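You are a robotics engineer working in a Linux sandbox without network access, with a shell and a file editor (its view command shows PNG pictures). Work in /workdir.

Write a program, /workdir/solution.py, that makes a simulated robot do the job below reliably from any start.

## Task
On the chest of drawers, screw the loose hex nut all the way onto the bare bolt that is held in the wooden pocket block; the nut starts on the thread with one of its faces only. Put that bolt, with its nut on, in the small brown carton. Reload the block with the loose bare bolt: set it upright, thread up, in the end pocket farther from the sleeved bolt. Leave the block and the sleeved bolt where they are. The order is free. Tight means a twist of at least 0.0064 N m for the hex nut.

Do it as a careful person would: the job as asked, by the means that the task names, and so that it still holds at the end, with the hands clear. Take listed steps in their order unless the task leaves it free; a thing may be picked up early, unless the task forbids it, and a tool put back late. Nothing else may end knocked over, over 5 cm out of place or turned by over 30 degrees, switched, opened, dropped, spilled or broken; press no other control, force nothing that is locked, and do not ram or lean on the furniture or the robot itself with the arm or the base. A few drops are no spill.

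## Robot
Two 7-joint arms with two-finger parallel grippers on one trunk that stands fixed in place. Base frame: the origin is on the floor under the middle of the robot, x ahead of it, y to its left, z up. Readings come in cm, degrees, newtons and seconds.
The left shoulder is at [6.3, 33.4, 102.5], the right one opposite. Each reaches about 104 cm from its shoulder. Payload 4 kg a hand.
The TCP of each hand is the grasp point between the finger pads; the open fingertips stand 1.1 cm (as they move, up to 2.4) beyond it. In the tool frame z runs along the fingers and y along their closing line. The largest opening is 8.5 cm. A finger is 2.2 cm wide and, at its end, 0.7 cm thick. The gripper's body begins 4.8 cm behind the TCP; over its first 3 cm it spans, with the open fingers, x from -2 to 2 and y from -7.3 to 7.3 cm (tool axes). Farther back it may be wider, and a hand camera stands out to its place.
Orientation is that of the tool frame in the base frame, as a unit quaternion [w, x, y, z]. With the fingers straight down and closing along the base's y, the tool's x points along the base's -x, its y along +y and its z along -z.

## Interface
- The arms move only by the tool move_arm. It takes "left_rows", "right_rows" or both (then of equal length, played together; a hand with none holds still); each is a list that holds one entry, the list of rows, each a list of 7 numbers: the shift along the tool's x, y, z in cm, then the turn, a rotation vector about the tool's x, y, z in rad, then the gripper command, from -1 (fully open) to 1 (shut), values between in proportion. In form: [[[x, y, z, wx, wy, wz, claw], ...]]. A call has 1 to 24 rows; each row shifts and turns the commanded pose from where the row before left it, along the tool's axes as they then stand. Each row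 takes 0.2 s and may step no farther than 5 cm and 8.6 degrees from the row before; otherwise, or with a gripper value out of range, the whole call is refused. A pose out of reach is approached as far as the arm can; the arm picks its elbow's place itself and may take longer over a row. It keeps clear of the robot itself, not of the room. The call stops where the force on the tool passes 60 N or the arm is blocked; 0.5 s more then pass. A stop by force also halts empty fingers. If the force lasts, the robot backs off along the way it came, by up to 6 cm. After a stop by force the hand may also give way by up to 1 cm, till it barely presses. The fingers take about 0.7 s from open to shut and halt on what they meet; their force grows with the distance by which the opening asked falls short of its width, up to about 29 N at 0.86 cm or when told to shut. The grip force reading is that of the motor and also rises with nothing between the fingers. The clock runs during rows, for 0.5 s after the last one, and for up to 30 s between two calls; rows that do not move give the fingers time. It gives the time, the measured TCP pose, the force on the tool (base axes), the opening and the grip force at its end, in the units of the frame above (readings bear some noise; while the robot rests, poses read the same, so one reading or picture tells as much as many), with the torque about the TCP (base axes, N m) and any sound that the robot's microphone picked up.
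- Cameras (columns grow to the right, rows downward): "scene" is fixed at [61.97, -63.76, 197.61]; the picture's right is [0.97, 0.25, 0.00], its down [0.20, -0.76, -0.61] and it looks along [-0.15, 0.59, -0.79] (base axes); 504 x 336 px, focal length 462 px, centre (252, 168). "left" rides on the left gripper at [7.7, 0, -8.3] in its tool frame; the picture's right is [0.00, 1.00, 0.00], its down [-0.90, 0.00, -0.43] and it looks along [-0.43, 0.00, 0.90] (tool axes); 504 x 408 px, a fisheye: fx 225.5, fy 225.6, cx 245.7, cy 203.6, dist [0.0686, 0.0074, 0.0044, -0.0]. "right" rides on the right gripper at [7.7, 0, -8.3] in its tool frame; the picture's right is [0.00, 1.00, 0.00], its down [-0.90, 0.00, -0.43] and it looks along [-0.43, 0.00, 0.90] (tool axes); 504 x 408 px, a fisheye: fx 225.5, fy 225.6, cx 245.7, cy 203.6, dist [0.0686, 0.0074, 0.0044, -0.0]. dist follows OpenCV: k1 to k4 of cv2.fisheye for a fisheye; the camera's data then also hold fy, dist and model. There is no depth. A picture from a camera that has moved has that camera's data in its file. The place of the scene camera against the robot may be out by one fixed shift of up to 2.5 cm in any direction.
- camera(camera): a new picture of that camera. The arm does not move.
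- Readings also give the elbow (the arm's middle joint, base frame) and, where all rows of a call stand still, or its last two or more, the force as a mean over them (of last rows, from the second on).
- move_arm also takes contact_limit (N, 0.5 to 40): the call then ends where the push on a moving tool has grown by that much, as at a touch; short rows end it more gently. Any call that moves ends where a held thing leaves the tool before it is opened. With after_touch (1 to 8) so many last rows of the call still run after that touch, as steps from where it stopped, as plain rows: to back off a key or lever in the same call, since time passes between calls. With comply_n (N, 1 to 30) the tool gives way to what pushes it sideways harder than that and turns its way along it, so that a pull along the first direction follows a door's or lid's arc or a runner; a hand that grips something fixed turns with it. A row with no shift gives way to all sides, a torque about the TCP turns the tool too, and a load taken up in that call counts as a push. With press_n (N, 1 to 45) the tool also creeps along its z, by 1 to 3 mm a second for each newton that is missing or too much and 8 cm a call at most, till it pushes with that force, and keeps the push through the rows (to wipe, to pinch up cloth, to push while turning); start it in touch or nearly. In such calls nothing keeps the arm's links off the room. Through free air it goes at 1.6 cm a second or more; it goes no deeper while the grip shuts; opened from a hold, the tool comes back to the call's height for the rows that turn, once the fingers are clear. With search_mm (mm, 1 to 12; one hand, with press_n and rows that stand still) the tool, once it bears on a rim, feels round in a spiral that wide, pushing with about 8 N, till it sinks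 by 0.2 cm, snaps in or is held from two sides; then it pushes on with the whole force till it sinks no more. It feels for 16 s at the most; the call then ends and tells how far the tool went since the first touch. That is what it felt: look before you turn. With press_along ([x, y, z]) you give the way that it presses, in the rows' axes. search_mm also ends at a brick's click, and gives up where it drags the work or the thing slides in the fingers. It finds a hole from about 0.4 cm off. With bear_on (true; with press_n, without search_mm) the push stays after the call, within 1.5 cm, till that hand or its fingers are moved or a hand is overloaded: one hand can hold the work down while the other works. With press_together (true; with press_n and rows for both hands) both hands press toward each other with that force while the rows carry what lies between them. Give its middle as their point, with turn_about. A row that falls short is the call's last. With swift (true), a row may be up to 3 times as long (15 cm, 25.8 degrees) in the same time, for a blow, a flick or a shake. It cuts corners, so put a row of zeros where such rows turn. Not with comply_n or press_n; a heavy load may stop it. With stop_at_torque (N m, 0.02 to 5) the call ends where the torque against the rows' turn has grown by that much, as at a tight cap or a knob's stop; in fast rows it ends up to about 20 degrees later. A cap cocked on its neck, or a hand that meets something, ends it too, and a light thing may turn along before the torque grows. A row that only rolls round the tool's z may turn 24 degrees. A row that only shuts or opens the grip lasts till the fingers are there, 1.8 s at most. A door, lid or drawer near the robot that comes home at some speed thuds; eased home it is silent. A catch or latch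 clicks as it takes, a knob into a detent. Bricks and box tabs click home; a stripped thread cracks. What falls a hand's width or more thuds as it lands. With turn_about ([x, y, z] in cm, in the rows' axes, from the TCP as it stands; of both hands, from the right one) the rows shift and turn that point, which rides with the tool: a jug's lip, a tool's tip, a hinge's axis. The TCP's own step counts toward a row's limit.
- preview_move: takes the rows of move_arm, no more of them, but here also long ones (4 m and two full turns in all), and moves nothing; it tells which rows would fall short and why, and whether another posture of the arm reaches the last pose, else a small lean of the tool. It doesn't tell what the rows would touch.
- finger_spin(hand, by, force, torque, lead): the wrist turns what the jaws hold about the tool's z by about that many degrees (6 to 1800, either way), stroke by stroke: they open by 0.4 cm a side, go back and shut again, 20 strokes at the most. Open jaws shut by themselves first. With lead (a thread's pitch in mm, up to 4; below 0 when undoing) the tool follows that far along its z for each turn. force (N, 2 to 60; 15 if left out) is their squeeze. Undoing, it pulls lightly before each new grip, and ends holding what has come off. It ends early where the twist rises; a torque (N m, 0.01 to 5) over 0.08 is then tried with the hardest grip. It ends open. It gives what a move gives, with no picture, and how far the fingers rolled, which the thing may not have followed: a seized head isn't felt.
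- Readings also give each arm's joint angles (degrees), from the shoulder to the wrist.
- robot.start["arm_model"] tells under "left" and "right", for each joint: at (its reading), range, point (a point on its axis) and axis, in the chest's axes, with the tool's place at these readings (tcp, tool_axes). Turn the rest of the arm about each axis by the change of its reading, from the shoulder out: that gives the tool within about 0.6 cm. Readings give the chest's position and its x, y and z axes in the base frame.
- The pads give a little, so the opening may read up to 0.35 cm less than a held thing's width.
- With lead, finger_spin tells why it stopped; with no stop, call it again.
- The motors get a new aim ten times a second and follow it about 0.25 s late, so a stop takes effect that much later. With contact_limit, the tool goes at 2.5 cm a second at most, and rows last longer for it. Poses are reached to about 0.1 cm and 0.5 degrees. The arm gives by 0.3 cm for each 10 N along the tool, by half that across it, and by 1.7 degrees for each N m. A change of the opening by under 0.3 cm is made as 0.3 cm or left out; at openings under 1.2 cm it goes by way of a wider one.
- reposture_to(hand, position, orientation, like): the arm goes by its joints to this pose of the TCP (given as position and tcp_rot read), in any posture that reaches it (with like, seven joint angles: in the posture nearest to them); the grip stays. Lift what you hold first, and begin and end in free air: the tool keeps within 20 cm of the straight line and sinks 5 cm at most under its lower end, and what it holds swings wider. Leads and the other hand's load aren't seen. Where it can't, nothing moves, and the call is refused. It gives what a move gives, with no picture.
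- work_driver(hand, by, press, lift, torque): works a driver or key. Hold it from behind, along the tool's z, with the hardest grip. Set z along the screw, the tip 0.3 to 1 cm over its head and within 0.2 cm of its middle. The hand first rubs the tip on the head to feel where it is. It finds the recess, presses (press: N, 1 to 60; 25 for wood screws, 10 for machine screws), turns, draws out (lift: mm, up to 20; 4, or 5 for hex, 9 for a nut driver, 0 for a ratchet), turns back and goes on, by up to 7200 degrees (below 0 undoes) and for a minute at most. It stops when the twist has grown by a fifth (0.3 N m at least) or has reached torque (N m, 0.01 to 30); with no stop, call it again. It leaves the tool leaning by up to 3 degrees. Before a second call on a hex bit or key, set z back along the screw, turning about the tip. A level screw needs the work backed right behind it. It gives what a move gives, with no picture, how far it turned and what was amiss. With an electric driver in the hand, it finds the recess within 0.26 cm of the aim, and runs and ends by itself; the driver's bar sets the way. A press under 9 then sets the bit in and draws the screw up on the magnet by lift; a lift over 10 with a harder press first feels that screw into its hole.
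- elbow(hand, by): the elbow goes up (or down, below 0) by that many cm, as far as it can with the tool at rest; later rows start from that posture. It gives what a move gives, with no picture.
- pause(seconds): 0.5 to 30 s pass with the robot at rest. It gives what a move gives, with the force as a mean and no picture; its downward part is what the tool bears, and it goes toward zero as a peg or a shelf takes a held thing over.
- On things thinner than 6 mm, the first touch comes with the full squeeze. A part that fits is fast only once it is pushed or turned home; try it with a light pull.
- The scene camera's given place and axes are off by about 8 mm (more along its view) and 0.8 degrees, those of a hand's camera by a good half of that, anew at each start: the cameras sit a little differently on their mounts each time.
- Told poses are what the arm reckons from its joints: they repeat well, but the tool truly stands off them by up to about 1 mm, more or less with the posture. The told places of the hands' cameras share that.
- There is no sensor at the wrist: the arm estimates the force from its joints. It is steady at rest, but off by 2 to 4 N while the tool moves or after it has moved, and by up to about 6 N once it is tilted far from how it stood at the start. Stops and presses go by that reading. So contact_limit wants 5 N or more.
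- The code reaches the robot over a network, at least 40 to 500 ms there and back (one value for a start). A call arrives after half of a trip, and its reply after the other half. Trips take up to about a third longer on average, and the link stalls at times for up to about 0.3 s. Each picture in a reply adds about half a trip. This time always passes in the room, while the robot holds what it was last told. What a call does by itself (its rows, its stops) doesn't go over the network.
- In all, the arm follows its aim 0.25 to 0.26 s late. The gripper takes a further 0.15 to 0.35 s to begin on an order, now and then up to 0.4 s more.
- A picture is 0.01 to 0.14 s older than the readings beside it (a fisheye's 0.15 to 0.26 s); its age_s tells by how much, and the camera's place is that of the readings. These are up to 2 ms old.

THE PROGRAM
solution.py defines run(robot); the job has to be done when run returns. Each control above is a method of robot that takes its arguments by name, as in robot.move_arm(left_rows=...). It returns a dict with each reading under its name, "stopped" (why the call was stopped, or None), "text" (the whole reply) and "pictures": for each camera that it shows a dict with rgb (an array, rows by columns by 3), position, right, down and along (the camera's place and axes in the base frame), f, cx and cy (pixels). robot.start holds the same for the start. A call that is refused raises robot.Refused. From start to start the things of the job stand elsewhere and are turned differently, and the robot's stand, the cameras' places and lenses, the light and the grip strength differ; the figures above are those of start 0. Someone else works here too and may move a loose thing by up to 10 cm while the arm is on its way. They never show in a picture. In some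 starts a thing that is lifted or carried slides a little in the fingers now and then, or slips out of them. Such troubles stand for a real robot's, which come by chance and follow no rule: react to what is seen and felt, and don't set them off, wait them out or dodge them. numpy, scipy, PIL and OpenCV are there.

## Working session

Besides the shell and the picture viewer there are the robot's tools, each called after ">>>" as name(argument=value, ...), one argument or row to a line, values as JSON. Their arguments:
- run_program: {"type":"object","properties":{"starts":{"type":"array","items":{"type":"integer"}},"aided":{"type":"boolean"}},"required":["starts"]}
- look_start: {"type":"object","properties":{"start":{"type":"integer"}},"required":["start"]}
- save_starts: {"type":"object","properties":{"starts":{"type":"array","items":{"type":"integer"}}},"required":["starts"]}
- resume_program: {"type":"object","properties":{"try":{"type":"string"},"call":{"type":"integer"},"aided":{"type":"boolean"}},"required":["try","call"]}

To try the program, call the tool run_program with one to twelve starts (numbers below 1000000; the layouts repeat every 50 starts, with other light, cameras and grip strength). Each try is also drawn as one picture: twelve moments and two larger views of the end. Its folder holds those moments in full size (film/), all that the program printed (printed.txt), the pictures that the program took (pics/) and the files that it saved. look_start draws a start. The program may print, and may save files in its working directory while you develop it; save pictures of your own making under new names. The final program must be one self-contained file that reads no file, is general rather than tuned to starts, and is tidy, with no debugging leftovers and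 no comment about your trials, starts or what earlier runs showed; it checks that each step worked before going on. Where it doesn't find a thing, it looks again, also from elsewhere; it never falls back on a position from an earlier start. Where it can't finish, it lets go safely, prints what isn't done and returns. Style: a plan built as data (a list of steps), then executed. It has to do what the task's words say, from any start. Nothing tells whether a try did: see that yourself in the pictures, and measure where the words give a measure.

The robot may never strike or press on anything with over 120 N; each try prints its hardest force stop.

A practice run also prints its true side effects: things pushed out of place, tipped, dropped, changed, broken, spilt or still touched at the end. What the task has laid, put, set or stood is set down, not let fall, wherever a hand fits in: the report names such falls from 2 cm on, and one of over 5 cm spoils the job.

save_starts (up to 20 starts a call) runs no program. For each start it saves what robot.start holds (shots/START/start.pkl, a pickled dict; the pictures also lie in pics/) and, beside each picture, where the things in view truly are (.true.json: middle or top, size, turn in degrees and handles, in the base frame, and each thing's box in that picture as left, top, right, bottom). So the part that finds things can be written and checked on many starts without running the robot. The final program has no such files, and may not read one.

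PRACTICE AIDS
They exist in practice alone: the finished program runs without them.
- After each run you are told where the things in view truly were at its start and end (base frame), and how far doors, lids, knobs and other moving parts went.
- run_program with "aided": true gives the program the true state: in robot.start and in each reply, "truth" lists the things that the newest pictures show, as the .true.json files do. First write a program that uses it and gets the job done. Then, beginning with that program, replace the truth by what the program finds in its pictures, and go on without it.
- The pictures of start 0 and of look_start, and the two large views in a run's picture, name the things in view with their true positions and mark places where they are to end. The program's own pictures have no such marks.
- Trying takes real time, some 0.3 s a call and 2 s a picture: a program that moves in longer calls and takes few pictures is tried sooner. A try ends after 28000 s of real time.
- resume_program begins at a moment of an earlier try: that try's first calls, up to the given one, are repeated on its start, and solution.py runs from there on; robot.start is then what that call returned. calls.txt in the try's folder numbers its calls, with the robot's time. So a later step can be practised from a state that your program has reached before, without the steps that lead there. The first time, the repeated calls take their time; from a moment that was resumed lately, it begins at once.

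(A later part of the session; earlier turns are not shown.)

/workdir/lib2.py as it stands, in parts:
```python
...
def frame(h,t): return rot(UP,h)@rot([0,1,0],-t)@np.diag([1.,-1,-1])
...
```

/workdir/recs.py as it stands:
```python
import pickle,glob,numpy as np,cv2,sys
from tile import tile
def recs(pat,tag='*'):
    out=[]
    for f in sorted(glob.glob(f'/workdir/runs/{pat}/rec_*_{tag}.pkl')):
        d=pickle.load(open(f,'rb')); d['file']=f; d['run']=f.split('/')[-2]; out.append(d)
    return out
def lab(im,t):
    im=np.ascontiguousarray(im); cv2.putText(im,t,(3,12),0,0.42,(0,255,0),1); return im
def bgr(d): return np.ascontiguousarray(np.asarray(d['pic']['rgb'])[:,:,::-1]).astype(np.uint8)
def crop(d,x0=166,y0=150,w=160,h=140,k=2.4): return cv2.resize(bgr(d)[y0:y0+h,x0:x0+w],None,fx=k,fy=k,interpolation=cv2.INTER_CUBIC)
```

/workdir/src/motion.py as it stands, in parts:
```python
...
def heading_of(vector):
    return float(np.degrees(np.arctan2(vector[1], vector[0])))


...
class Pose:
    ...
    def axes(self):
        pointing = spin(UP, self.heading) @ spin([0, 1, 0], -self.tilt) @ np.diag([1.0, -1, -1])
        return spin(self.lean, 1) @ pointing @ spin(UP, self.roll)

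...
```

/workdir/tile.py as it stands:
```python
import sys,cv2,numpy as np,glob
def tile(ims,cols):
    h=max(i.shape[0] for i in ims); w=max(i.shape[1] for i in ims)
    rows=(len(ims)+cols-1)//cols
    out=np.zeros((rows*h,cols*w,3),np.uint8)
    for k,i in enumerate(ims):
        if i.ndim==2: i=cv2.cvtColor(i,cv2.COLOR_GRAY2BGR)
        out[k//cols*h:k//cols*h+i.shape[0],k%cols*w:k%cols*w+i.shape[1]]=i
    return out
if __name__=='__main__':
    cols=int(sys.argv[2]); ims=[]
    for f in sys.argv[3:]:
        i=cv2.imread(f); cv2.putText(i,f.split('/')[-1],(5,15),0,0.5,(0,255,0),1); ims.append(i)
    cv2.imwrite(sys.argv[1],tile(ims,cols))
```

View /workdir/v/a.png

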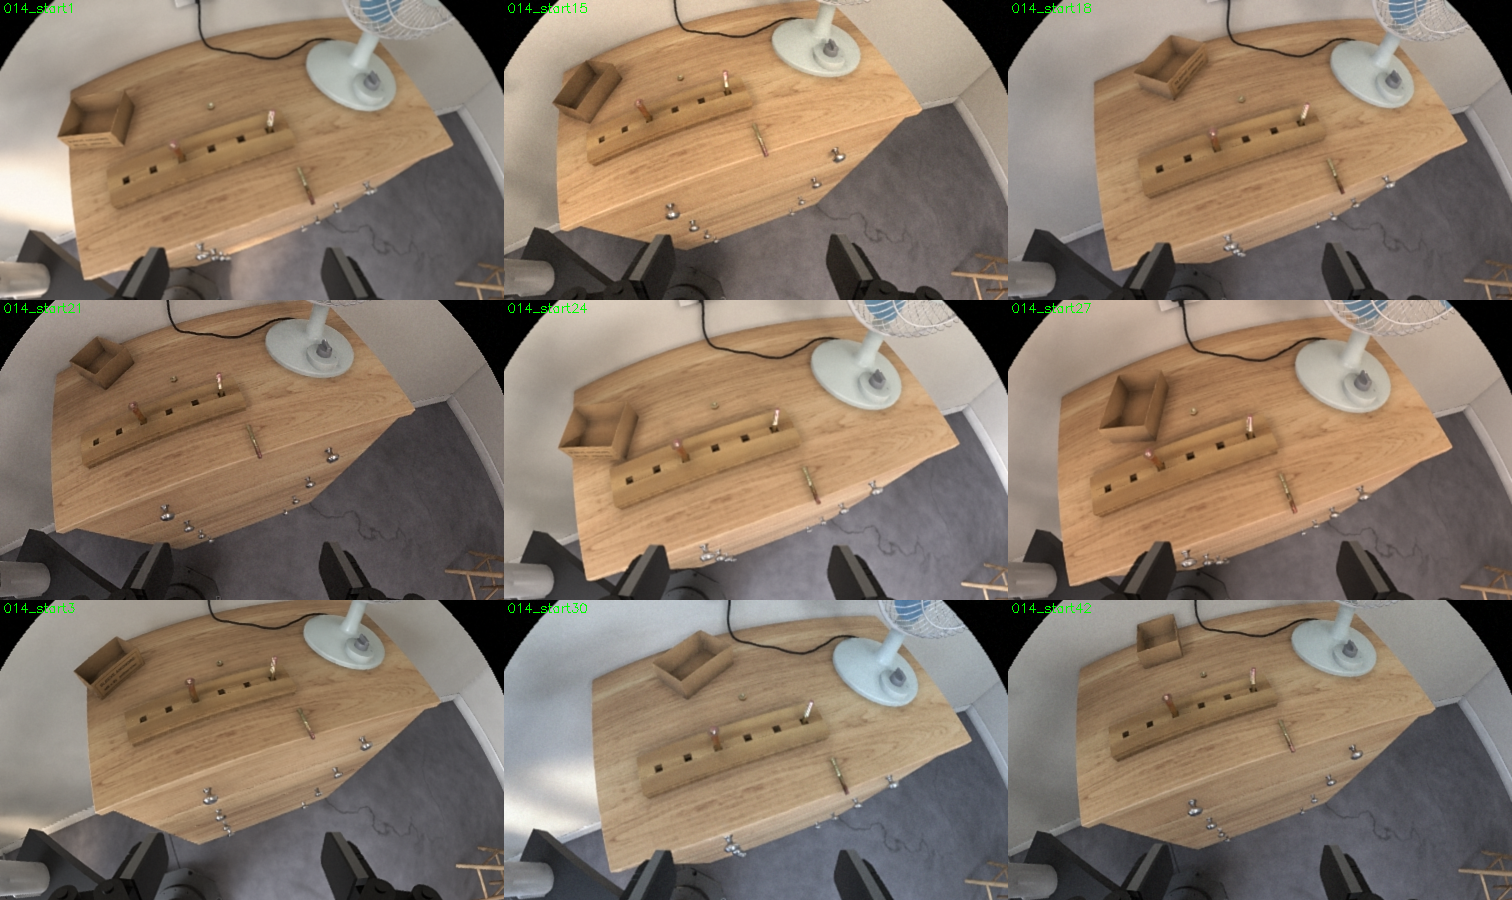

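View /workdir/v/b.png

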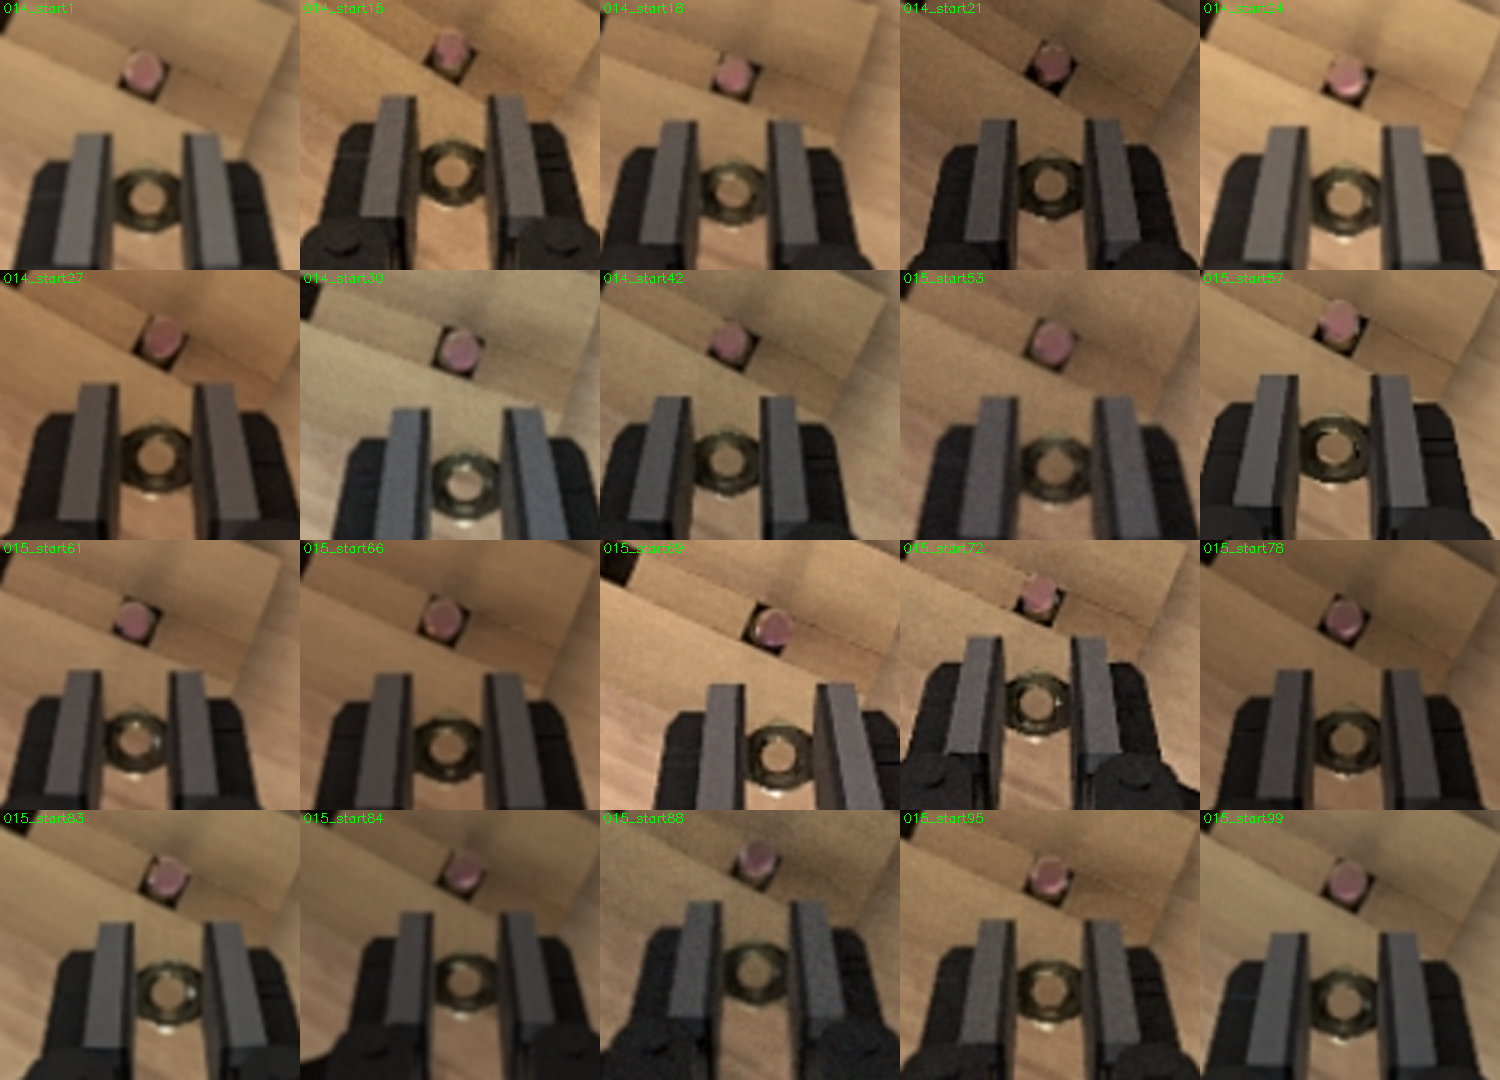

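```bash
cd /workdir && cat > src/view.py <<'E'
from src.motion import *

LIGHT, PINK, WARM = range(3)


def fingertip(gap):
    """How far the fingertips stand beyond the TCP."""
    return np.sqrt(5.715 ** 2 - ((gap - 1.3) / 2) ** 2) - 3.335


def finger_parts(gap):
    """Convex pieces of the two fingers, each as its corners in the tool frame."""
    half, tip = gap / 2, fingertip(gap)
    outlines = [(1.1, [(half, tip), (half + 0.7, tip), (half + 1.25, tip - 0.7), (half + 1.25, tip - 3.75),
                       (half, tip - 3.75)]),
                (1.4, [(half + 0.2, tip - 3.5), (half + 1.6, tip - 3.5), (half + 3.0, tip - 4.4),
                       (half + 3.0, tip - 5.4), (half + 0.2, tip - 5.4)]),
                (2.0, [(half, tip - 4.8), (half + 3.0, tip - 4.8), (7.0, -6.5), (7.0, -8.0), (0.5, -8.0), (0.5, -6.5)])]
    return [np.array([(x, side * y, z) for x in (-width, width) for y, z in outline])
            for width, outline in outlines for side in (-1, 1)]


def grid(*ranges):
    """All combinations of the given values, one per row."""
    return np.stack(np.meshgrid(*ranges, indexing="ij"), -1).reshape(-1, len(ranges))


def steps(reach, step):
    return np.arange(-reach, reach + step / 2, step)


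def climb(score, start, reach, rounds=4, count=5):
    """Best parameters near `start` on ever finer grids; `score` rates many rows of parameters at once."""
    best, reach = np.array(start, float), np.array(reach, float)
    for _ in range(rounds):
        trials = best + grid(*[np.linspace(-r, r, count) if r else [0.0] for r in reach])
        scores = score(trials)
        best, reach = trials[np.argmax(scores)], reach * 2 / (count - 1)
        count = 5
    return best, float(scores.max())


class View:
    """One picture of a hand's camera, as logarithmic lightness, pinkness and warmth."""

    def __init__(self, picture, arm, offset):
        self.lens = picture
        self.axes = np.array([picture[key] for key in ("right", "down", "along")])
        self.tcp, self.tool, self.gap = arm.tcp, arm.axes, arm.gap
        self.place = picture["position"] + self.tool @ offset
        red, green, blue = cv2.split(np.log(cv2.GaussianBlur(picture["rgb"].astype(np.float32), (0, 0), 0.6) + 8))
        self.image = cv2.merge([(red + green + blue) / 3, (red + blue) / 2 - green, red - blue])
        self.free = np.zeros(red.shape, np.float32)
        cv2.circle(self.free, (int(picture["cx"]), int(picture["cy"])), 262, 1.0, -1)
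        for part in finger_parts(self.gap):
            cv2.fillConvexPoly(self.free, cv2.convexHull(self.pixels(self.from_tool(part)).astype(np.int32)), 0.0)

    def from_tool(self, points):
        return self.tcp + points @ self.tool.T

    def pixels(self, points):
        x, y, z = np.moveaxis((points - self.place) @ self.axes.T, -1, 0)
        radius = np.hypot(x, y) + 1e-9
        angle = np.arctan2(radius, z)
        scale = angle * np.polyval([*self.lens["dist"][::-1], 1], angle ** 2) / radius
        return np.stack([self.lens["cx"] + self.lens["f"] * x * scale, self.lens["cy"] + self.lens["fy"] * y * scale], -1)

    def rays(self, pixels):
        lens = self.lens
        matrix = np.array([[lens["f"], 0, lens["cx"]], [0, lens["fy"], lens["cy"]], [0, 0, 1]])
        flat = cv2.fisheye.undistortPoints(np.reshape(pixels, (-1, 1, 2)).astype(float), matrix, lens["dist"])[:, 0]
        return np.c_[flat, np.ones(len(flat))] @ self.axes

    def read(self, image, pixels):
        flat = pixels.reshape(-1, pixels.shape[-2], 2).astype(np.float32)
        values = cv2.remap(image, flat, None, cv2.INTER_LINEAR, borderMode=cv2.BORDER_CONSTANT)
        return values.reshape(pixels.shape[:-1] + image.shape[2:])

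    def colour(self, points):
        return self.read(self.image, self.pixels(points))

    def sees(self, points):
        """Which points are in the picture and not behind the fingers."""
        return self.read(self.free, self.pixels(points)) > 0.99

    def step_across(self, points, outward, width=1.0):
        """Colour just outside an outline less the colour just inside it, `width` pixels to each side."""
        middle = self.pixels(points)
        along = self.pixels(points + 0.05 * outward) - middle
        along *= width / (np.linalg.norm(along, axis=-1, keepdims=True) + 1e-9)
        return self.read(self.image, middle + along) - self.read(self.image, middle - along)


def pad_outline(gap):
    """Points on the pads' edges as the hand's camera sees them, with the way out of the pad at each."""
    half, tip, points, outward = gap / 2, fingertip(gap), [], []
    edges = [((1.1, half + 0.1, tip), (1.1, half + 0.6, tip), (0, 0, 1), 8),
             ((0.8, half, tip), (-0.8, half, tip), (0, -1, 0), 8),
             ((-1.1, half, tip - 0.4), (-1.1, half, tip - 3.0), (0, -1, 0), 8),
             ((1.1, half + 0.7, tip - 0.1), (1.1, half + 0.7, tip - 0.5), (0, 1, 0), 4)]
    for side in ([1, 1, 1], [1, -1, 1]):
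        for start, end, normal, count in edges:
            points += list(np.linspace(start, end, count) * side)
            outward += [np.multiply(normal, side)] * count
    return np.array(points), np.array(outward)


def camera_offset(views):
    """Where the camera truly sits against its told place (tool axes), from the finger pads in its pictures."""
    def score(offsets):
        total = 0
        for view in views:
            points, outward = pad_outline(view.gap)
            steps = view.step_across(view.from_tool(points - offsets[:, None]), outward @ view.tool.T, width)
            total += np.tanh(steps[..., LIGHT] / 0.8).mean(-1) / len(views)
        return total

    width = 2.0
    rough, _ = climb(score, np.zeros(3), [1.0] * 3, rounds=1, count=17)
    width = 1.0
    return climb(score, rough, [0.2] * 3, rounds=5)
E
cat > dev.py <<'E'
from recs import *
from src.view import *
from types import SimpleNamespace as NS
import collections,time
def view(r,off=np.zeros(3)): return View(r['pic'],NS(tcp=r['tcp'],axes=r['axes'],gap=r['gap']),off)
def draw(im,v,P,k=1,o=(0,0),c=(0,255,0)):
    for u in v.pixels(np.asarray(P,float).reshape(-1,3)):
        cv2.circle(im,(int(((u[0]-o[0]+.5)*k-.5)*16),int(((u[1]-o[1]+.5)*k-.5)*16)),12,c,-1,cv2.LINE_AA,4)
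    return im
def byrun(pat):
    G=collections.defaultdict(list)
    for r in recs(pat): G[r['run']].append(r)
    return G
E
cat > t1.py <<'E'
from dev import *
G=byrun('01[345]*'); ims=[]
D=collections.defaultdict(list)
for run,R in G.items():
    for side in ('right','left'):
        tags=('survey','nut_high','nut_low','nut_lifted','loose_high') if side=='right' else ('survey','shank_high','shank_near','carton_check')
        rs=[r for r in R if r['side']==side and r['tag'] in tags]
        if len(rs)<2: continue
        E={r['tag']:camera_offset([view(r)]) for r in rs}
        ref=E[tags[1]][0]
        for t,(o,s) in E.items(): D[side,t].append(np.r_[o-ref if t!=tags[1] else o,s])
        if len(ims)<4 and side=='right':
            for r in rs[1:3]:
                v=view(r,E[r['tag']][0]); im=crop(r,130,205,240,110,3.2); draw(im,v,v.from_tool(pad_outline(v.gap)[0]),3.2,(130,205)); ims.append(im)
for k,v in D.items(): v=np.array(v); print(k,len(v),'mean',v.mean(0).round(2),'sd',v.std(0).round(2),'max',np.abs(v).max(0).round(2),'minscore',v[:,3].min().round(2))
cv2.imwrite('v/a.png',tile(ims,2))
E
time python3 t1.py
```

```text
('right', 'survey') 21 mean [ 0.07 -0.02 -0.04  0.35] sd [0.13 0.05 0.14 0.04] max [0.43 0.18 0.57 0.45] minscore 0.23
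('right', 'nut_high') 21 mean [ 0.   -0.    0.03  0.37] sd [0.3  0.27 0.45 0.04] max [0.54 0.6  1.02 0.45] minscore 0.31
('right', 'nut_low') 21 mean [0.03 0.   0.08 0.42] sd [0.07 0.03 0.07 0.04] max [0.16 0.05 0.24 0.5 ] minscore 0.34
('right', 'nut_lifted') 21 mean [ 0.3   0.01 -0.33  0.42] sd [0.13 0.02 0.16 0.05] max [0.5  0.06 0.59 0.53] minscore 0.32
('right', 'loose_high') 17 mean [-0.    0.02  0.15  0.47] sd [0.09 0.03 0.1  0.03] max [0.19 0.06 0.33 0.55] minscore 0.42
('left', 'survey') 17 mean [ 0.16  0.11 -0.18  0.35] sd [0.15 0.09 0.21 0.03] max [0.38 0.25 0.51 0.41] minscore 0.3
('left', 'shank_high') 17 mean [-0.04  0.05  0.11  0.4 ] sd [0.36 0.21 0.36 0.03] max [0.97 0.68 0.78 0.47] minscore 0.32
('left', 'shank_near') 17 mean [-0.04  0.    0.06  0.29] sd [0.06 0.03 0.11 0.03] max [0.16 0.06 0.32 0.33] minscore 0.24
('left', 'carton_check') 17 mean [-0.06  0.08  0.11  0.25] sd [0.69 0.46 0.81 0.07] max [1.82 1.23 1.65 0.44] minscore 0.14
real	0m9.708s
user	0m8.725s
sys	0m1.451s
```

View /workdir/v/a.png

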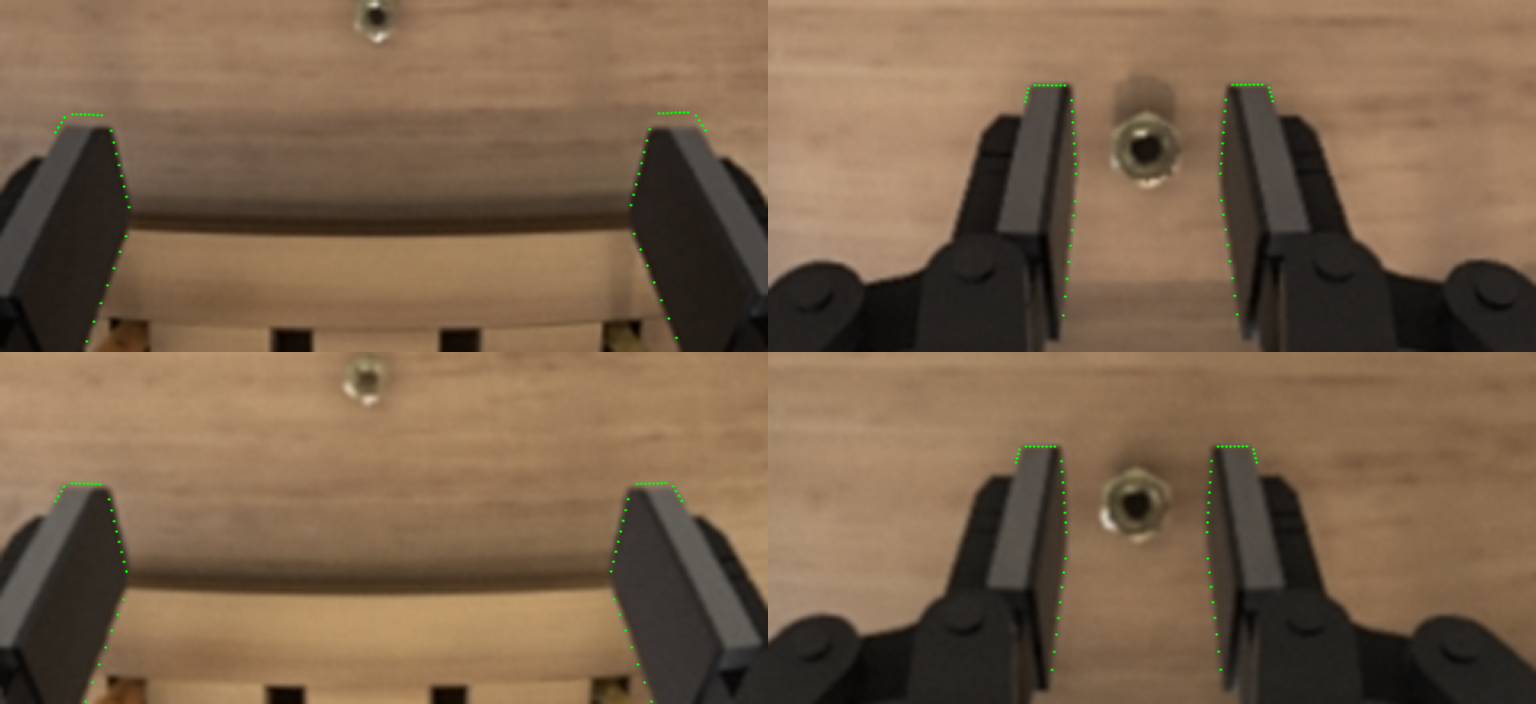

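```bash
cd /workdir && python3 - <<'E'
s=open('src/view.py').read()
a=s.index("def climb("); b=s.index("class View:")
s=s[:a]+'''def climb(score, start, step, halvings=3):
    """Pattern search for the best parameters; `score` rates many rows of parameters at once."""
    best, step = np.array(start, float), np.array(step, float)
    pattern = grid(*[[0, -1, 1]] * len(best))
    for _ in range(60):
        scores = score(best + pattern * step)
        index = int(np.argmax(scores))
        best = best + pattern[index] * step
        if index == 0:
            step, halvings = step / 2, halvings - 1
            if halvings < 0:
                break
    return best, float(scores[index])


def search(score, start, reach, step, halvings=3):
    """A grid search round `start`, refined by climbing."""
    trials = np.array(start) + grid(*[steps(r, s) for r, s in zip(reach, step)])
    scores = np.concatenate([score(part) for part in np.array_split(trials, len(trials) // 4000 + 1)])
    return climb(score, trials[np.argmax(scores)], np.array(step) / 2, halvings)


'''+s[b:]
a=s.index("        red, green, blue ="); b=s.index("        self.free =")
s=s[:a]+'''        rgb = cv2.GaussianBlur(picture["rgb"].astype(np.float32), (0, 0), 0.6)
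        warmth = (rgb[..., 0] - rgb[..., 2]) / (rgb.sum(-1) + 150)
        wood = np.median(rgb[warmth >= 0.6 * np.percentile(warmth, 93)], axis=0)
        red, green, blue = cv2.split(rgb / wood)
        self.image = cv2.merge([(red + green + blue) / 3, (red + blue) / 2 - green, red - blue])
'''+s[b:]
s=s.replace("as logarithmic lightness, pinkness and warmth.","as lightness, pinkness and warmth, scaled so that wood is (1, 0, 0).")
a=s.index("def camera_offset(")
s=s[:a]+'''def camera_offset(views):
    """Where the camera truly sits against its told place (tool axes), from the finger pads in its pictures."""
    def score(offsets, width=1.0):
        total = 0
        for view in views:
            points, outward = pad_outline(view.gap)
            rise = view.step_across(view.from_tool(points - offsets[:, None]), outward @ view.tool.T, width)
            total += np.tanh(rise[..., LIGHT] / 0.6).mean(-1) / len(views)
        return total

    rough, _ = search(lambda offsets: score(offsets, 2.0), np.zeros(3), [1.2] * 3, [0.15] * 3, 0)
    return climb(score, rough, [0.06] * 3)
'''
open('src/view.py','w').write(s)
E
cat > src/block.py <<'E'
from src.view import *

POCKETS, POCKET_PITCH, POCKET_SIDE, POCKET_DEPTH = 6, 5.0, 1.3, 1.2
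BLOCK_SIZE = np.array([32.0, 7.0, 2.4])
BOLT_LENGTH, SHANK_RADIUS, FOOT_RADIUS = 6.5, 0.4, 0.6
BOLT_RISE = BOLT_LENGTH - POCKET_DEPTH


def placed(poses, points):
    """Points of a thing at several poses (x, y, z, yaw), shaped poses by points by 3."""
    poses = np.atleast_2d(poses)
    cos, sin = np.cos(np.radians(poses[:, 3:4])), np.sin(np.radians(poses[:, 3:4]))
    x, y, z = np.transpose(points)
    return np.stack([x * cos - y * sin, x * sin + y * cos, z + 0 * cos], -1) + poses[:, None, :3]


def polygon(corners, count, z=0.0):
    """Points along the sides of a level anticlockwise polygon and the way out of it at each."""
    corners = np.c_[corners, np.full(len(corners), z)]
    sides = np.roll(corners, -1, 0) - corners
    share = (np.arange(count) + 1) / (count + 1)
    points = corners[:, None] + sides[:, None] * share[:, None]
    outward = np.cross(sides, UP) / np.linalg.norm(sides, axis=1, keepdims=True)
    return points.reshape(-1, 3), np.repeat(outward, count, 0)


def rectangle(length, width, count, z=0.0):
    return polygon(np.array([(1, -1), (1, 1), (-1, 1), (-1, -1)]) * [length / 2, width / 2], count, z)


def ring(radius, count=16, z=0.0):
    angles = np.arange(count) * 2 * np.pi / count
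    return np.c_[radius * np.cos(angles), radius * np.sin(angles), np.full(count, z)]


def outline_step(view, poses, points, outward, width=1.0):
    """The colour step across a thing's outline at each of several poses."""
    return view.step_across(placed(poses, points), placed(np.atleast_2d(poses) * [0, 0, 0, 1], outward), width)


POCKET_PLACES = np.outer(np.arange(POCKETS) - (POCKETS - 1) / 2, [POCKET_PITCH, 0, 0])


def empty_pockets(view, block):
    """How plainly each pocket shows as an empty dark square, from 0 to 1."""
    inside = placed(block, (POCKET_PLACES[:, None] + np.r_[ring(0.3, 8), [[0, 0, 0]]]).reshape(-1, 3)).reshape(POCKETS, -1, 3)
    around = placed(block, (POCKET_PLACES[:, None] + ring(1.45, 16)).reshape(-1, 3)).reshape(POCKETS, -1, 3)
    dark = np.percentile(view.colour(inside)[..., LIGHT], 75, axis=1)
    light = np.sort(view.colour(around)[..., LIGHT])[:, 1]
    return np.clip(1 - dark / (light + 0.01), 0, 1) * view.sees(around).all(-1)


def fit_block(view, block, level=None):
    """Refines the pose of the block's top on its empty pockets. `level` fixes its height."""
    used = empty_pockets(view, block) > 0.3
    if used.sum() < 2:
        return None
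    points, outward = rectangle(POCKET_SIDE, POCKET_SIDE, 3)
    points, outward = (POCKET_PLACES[used][:, None] + points).reshape(-1, 3), np.tile(outward, (used.sum(), 1))
    middle = placed(block, [POCKET_PLACES[used].mean(0)])[0, 0]
    points = points - POCKET_PLACES[used].mean(0)
    sight = (middle - view.place) / (middle - view.place)[2]

    def poses(rows):
        rise = rows[:, 3:] if level is None else level - middle[2]
        return np.c_[middle + rows[:, :3] * [1, 1, 0] + rise * sight, block[3] + rows[:, 2]]

    best = np.zeros(4 if level is None else 3)
    for width, step in ((2.0, 0.1), (1.0, 0.04)):
        best, _ = climb(lambda rows: outline_step(view, poses(rows), points, outward, width)[..., LIGHT].mean(-1),
                        best, step * np.array([1, 1, 5, 2])[:len(best)], 2)
    pose = poses(best[None])
    return np.r_[placed(pose, [-POCKET_PLACES[used].mean(0)])[0, 0], pose[0, 3]]


def dark_spots(view):
    """Small dark spots on wood: the way to each per cm of drop, and its width on the same scale."""
    light = view.image[..., LIGHT]
    darkness = 1 - light / (cv2.medianBlur(cv2.convertScaleAbs(light, alpha=100), 41) / 100 + 0.02)
    _, _, stats, centres = cv2.connectedComponentsWithStats((darkness > 0.36).astype(np.uint8))
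    keep = (stats[:, 4] >= 5) & (stats[:, 2:4].max(1) < 40) & (view.read(view.free, centres[None])[0] > 0.99)
    centres, areas = centres[keep], stats[keep, 4]
    if not len(centres):
        return np.zeros((0, 3)), np.zeros(0)
    rays = np.array([view.rays(centres + shift) for shift in ([0, 0], [1, 0], [0, 1])])
    steep = rays[0, :, 2] < -0.3 * np.linalg.norm(rays[0], axis=1)
    ways = rays[:, steep] / -rays[:, steep, 2:]
    return ways[0], np.sqrt(areas[steep] * np.abs(np.cross(ways[1] - ways[0], ways[2] - ways[0])[:, 2]))


def pocket_rows(view):
    """Block poses that put three or more dark spots on pockets."""
    ways, widths = dark_spots(view)
    found = []
    for first, second in zip(*np.triu_indices(len(ways), 1)):
        pitch = ways[second] - ways[first]
        drop = POCKET_PITCH / (np.linalg.norm(pitch) + 1e-9)
        fits = np.abs(widths * drop / POCKET_SIDE - 0.95) < 0.45
        if not (8 < drop < 60 and fits[first] and fits[second]):
            continue
        slots = np.round((ways - ways[first]) @ pitch / (pitch @ pitch))
        miss = np.linalg.norm(ways - ways[first] - np.outer(slots, pitch), axis=1) * drop
        near = fits & (miss < 0.35 + 0.15 * np.abs(slots - 0.5)) & (np.abs(slots - 0.5) < POCKETS - 1)
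        if len(set(slots[near])) < 3 or np.ptp(slots[near]) >= POCKETS:
            continue
        pitch, origin = np.polyfit(slots[near], ways[near], 1)
        drop = POCKET_PITCH / np.linalg.norm(pitch)
        for end in np.arange(slots[near].max() - POCKETS + 1, slots[near].min() + 1):
            found.append(np.r_[view.place + drop * (origin + (end + (POCKETS - 1) / 2) * pitch), heading_of(pitch)])
    return found
E
cat > t2.py <<'E'
from dev import *
from src.block import *
import src.view as V
G=byrun('01[345]*')
def trueblock(r):
    c=np.array(r['known']['pocket block']['centre'],float); k=np.round((c[:2]-[52.33,1.41])/3.5355); return np.r_[k*3.5355+[52.33,1.41],97.4,135]
rows=[];data=[]
for run,R in G.items():
    g={r['tag']:r for r in R if r['side']=='right'}
    if 'bolt_back' not in g: continue
    B=trueblock(g['survey'])
    offs={k:camera_offset([view(g[t]) for t in k])[0] for k in (('nut_high',),('nut_low',),('nut_high','nut_low'))}
    out=[]
    for k,o in offs.items():
        e=[]
        for t in ('bolt_back','bolt_near','over_bolt'):
            v=view(g[t],o); s=B+np.r_[0,0,0,0.]
            s=max((B+[x,y,0,0] for x in steps(.6,.2) for y in steps(.6,.2)),key=lambda b:empty_pockets(v,b).sum())
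            f=fit_block(v,s)
            e.append(v.tool.T@(placed(f,POCKET_PLACES)[0,1]-placed(B,POCKET_PLACES)[0,1]))
        out.append(np.mean(e,0))
    rows.append(out); data.append((run,offs[('nut_high','nut_low')]-out[2]))
rows=np.array(rows)
for i,k in enumerate(offs): print(k,'mean',rows[:,i].mean(0).round(3),'sd',rows[:,i].std(0).round(3),'max',np.abs(rows[:,i]-rows[:,i].mean(0)).max(0).round(2))
pickle.dump(dict(data),open('trueoff.pkl','wb'))
E
time python3 t2.py
```

```text
('nut_high',) mean [ 0.121 -0.08   0.175] sd [0.15  0.083 0.203] max [0.42 0.27 0.63]
('nut_low',) mean [ 0.115 -0.062  0.192] sd [0.105 0.054 0.149] max [0.25 0.1  0.29]
('nut_high', 'nut_low') mean [ 0.121 -0.063  0.186] sd [0.106 0.054 0.143] max [0.25 0.1  0.3 ]
real	0m11.637s
user	0m10.984s
sys	0m1.061s
```

```bash
cd /workdir; ls; ls src runs; wc -l src/*.py *.py
```

```text
__pycache__
aid1.py
aid2.py
aid3.py
cam.py
dev.py
lib.py
lib2.py
pics
recs.py
runs
shots
solution.py
src
start0
summ.py
t1.py
t2.py
t_ik.py
tile.py
trueoff.pkl
v
runs:
004_start4
005_start4
006_start4
007_start4
008_start3
009_start3
010_start3
011_start3
012_start4
013_start4
014_start1
014_start15
014_start18
014_start21
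014_start24
014_start27
014_start3
014_start30
014_start42
014_start45
015_start53
015_start57
015_start61
015_start66
015_start69
015_start72
015_start78
015_start83
015_start84
015_start88
015_start95
015_start99

src:
__pycache__
block.py
motion.py
view.py
  110 src/block.py
  173 src/motion.py
  133 src/view.py
  146 aid1.py
  148 aid2.py
  155 aid3.py
   13 cam.py
   13 dev.py
   46 lib.py
   51 lib2.py
   11 recs.py
  155 solution.py
   23 summ.py
   16 t1.py
   25 t2.py
   29 t_ik.py
   14 tile.py
 1261 total
```

```bash
cd /workdir; cat src/motion.py
```

```text
from dataclasses import dataclass, field, replace

import cv2
import numpy as np
from scipy.optimize import least_squares, minimize
from scipy.spatial.transform import Rotation

UP = np.array([0.0, 0.0, 1.0])
MAX_GAP = 8.5


def spin(axis, degrees):
    """Rotation matrix about a unit axis."""
    return cv2.Rodrigues(np.asarray(axis, float) * np.radians(degrees))[0]


def turn_of(matrix):
    """Rotation vector of a rotation matrix."""
    return Rotation.from_matrix(matrix).as_rotvec()


def toward(heading):
    """Level unit vector of a heading in degrees."""
    return np.array([np.cos(np.radians(heading)), np.sin(np.radians(heading)), 0.0])


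def heading_of(vector):
    return float(np.degrees(np.arctan2(vector[1], vector[0])))


def wrap(degrees, period=360.0):
    return (degrees + period / 2) % period - period / 2


@dataclass(frozen=True)
class Pose:
    """The tool's point `hold` stands at `point`; the fingers lean by `tilt` toward `heading`.

    With no roll the hand's camera is on the upper side, with half a turn of roll on the lower.
    """
    point: np.ndarray
    heading: float
    tilt: float
    roll: float = 0.0
    hold: np.ndarray = field(default_factory=lambda: np.zeros(3))
    lean: np.ndarray = field(default_factory=lambda: np.zeros(3))

    @property
    def axes(self):
        pointing = spin(UP, self.heading) @ spin([0, 1, 0], -self.tilt) @ np.diag([1.0, -1, -1])
        return spin(self.lean, 1) @ pointing @ spin(UP, self.roll)

    @property
    def tcp(self):
        return self.point - self.axes @ self.hold

    def but(self, **changes):
        return replace(self, **changes)

    def shifted(self, shift):
        return self.but(point=self.point + shift)

    def way_to(self, goal, step, turn):
        """Even steps up to the goal, turning about the goal's held point."""
        start = np.r_[self.tcp + self.axes @ goal.hold, self.heading, self.tilt, self.roll, self.lean]
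        change = np.r_[goal.point, goal.heading, goal.tilt, goal.roll, goal.lean] - start
        angle = np.hypot(abs(change[3]) + abs(change[5]), change[4]) + np.linalg.norm(change[6:])
        length = np.linalg.norm(change[:3]) + np.radians(angle) * np.linalg.norm(goal.hold)
        count = int(np.ceil(max(1, length / step, angle / turn)))
        states = [start + change * (i + 1) / count for i in range(count)]
        return [Pose(s[:3], *s[3:6], goal.hold, s[6:]) for s in states]


class Trouble(Exception):
    """A step did not work out."""


class Arm:
    def __init__(self, robot, side):
        self.robot, self.side = robot, side
        self.model = {key: np.array(value) for key, value in robot.start["arm_model"][side].items()}
        self.chest = np.array(robot.start["chest position"]), np.array(robot.start["chest axes"]).T
        self.read(robot.start)
        self.opening = min(self.gap, MAX_GAP)
        self.pose = None

    def read(self, reply):
        self.reply = reply
        self.tcp = np.array(reply[self.side + "_position"])
        self.axes = Rotation.from_quat(np.roll(reply[self.side + "_tcp_rot"], -1)).as_matrix()
        self.force = np.array(reply[self.side + "_force"])
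        self.gap = reply[self.side + "_finger_gap"]
        self.joints = np.array(reply[self.side + "_joint angles"])

    def at(self, tool_point):
        return self.tcp + self.axes @ tool_point

    def kinematics(self, joints):
        """Tool place, tool axes and Jacobian at these joint angles."""
        shift, turn = self.chest
        axes, points = [], []
        for axis, point, angle in zip(self.model["axis"], self.model["point"], joints - self.model["at"]):
            axes.append(turn @ axis)
            points.append(turn @ point + shift)
            turn = turn @ spin(axis, angle)
            shift = points[-1] - turn @ point
        tcp = turn @ self.model["tcp"] + shift
        jacobian = np.vstack([np.cross(axes, tcp - np.array(points)).T, np.transpose(axes)])
        return tcp, turn @ self.model["tool_axes"].T, jacobian

    def room(self, route):
        """The least margin in degrees that any joint keeps to its limits along a route."""
        joints, pose, least = self.joints, self.pose, np.inf
        low, high = self.model["range"].T
        for goal in route:
            for pose in pose.way_to(goal, 5.0, 15.0):
                goal_tcp, goal_axes = pose.tcp, pose.axes
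                for _ in range(3):
                    tcp, axes, jacobian = self.kinematics(joints)
                    error = np.r_[goal_tcp - tcp, turn_of(goal_axes @ axes.T)]
                    joints = joints + np.degrees(np.linalg.pinv(jacobian) @ error)
                least = min(least, (joints - low).min(), (high - joints).min())
                if least < 0 or np.linalg.norm(error[:3]) > 0.5:
                    return -1.0
        return least

    def play(self, poses, **options):
        """Sends poses as rows, the first from where the tool stands. Tells whether the call was stopped."""
        tcp, axes, rows = self.tcp, self.axes, []
        for pose in poses:
            step = np.r_[axes.T @ (pose.tcp - tcp), turn_of(axes.T @ pose.axes)]
            parts = int(np.ceil(max(np.linalg.norm(step[:3]) / 4.9, np.linalg.norm(step[3:]) / 0.149, 1)))
            rows += [[*(step / parts).tolist(), 1 - 2 * self.opening / MAX_GAP]] * parts
            tcp, axes = pose.tcp, pose.axes
        self.pose = poses[-1]
        for first in range(0, len(rows), 24):
            self.read(self.robot.move_arm(**{self.side + "_rows": [rows[first:first + 24]]}, **options))
            if self.reply["stopped"]:
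                self.pose = self.pose.but(point=self.at(self.pose.hold))
                return True
        return False

    def go(self, *route, step=3.0, within=0.4):
        """Moves through free air and corrects what is left of the error."""
        poses = [self.pose]
        for goal in route:
            poses += poses[-1].way_to(goal, step, 7.5)
        goal, poses = route[-1], poses[1:]
        for _ in range(4):
            if self.play(poses + [goal] * (3 if within < 0.2 else 1)):
                raise Trouble(f"the {self.side} arm was stopped: {self.reply['stopped']}")
            error = np.linalg.norm(self.at(goal.hold) - goal.point)
            if error < within or error > 1.5:
                break
            poses = [goal]
        if error > 0.5:
            raise Trouble(f"the {self.side} arm fell {error:.1f} cm short")

    def feel(self, goal, limit=6.0):
        """Creeps toward the goal. Tells whether it touched something on the way."""
        return self.play(self.pose.way_to(goal, 0.1, 2.0), contact_limit=limit)

    def grip(self, opening):
        self.opening = opening
        row = [0.0] * 6 + [1 - 2 * opening / MAX_GAP]
        self.read(self.robot.move_arm(**{self.side + "_rows": [[row]]}))
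        return self.gap

    def reposture(self, pose, like):
        orientation = np.roll(Rotation.from_matrix(pose.axes).as_quat(), 1)
        self.read(self.robot.reposture_to(hand=self.side, position=pose.tcp.tolist(),
                                          orientation=orientation.tolist(), like=like))
        self.pose = pose
```

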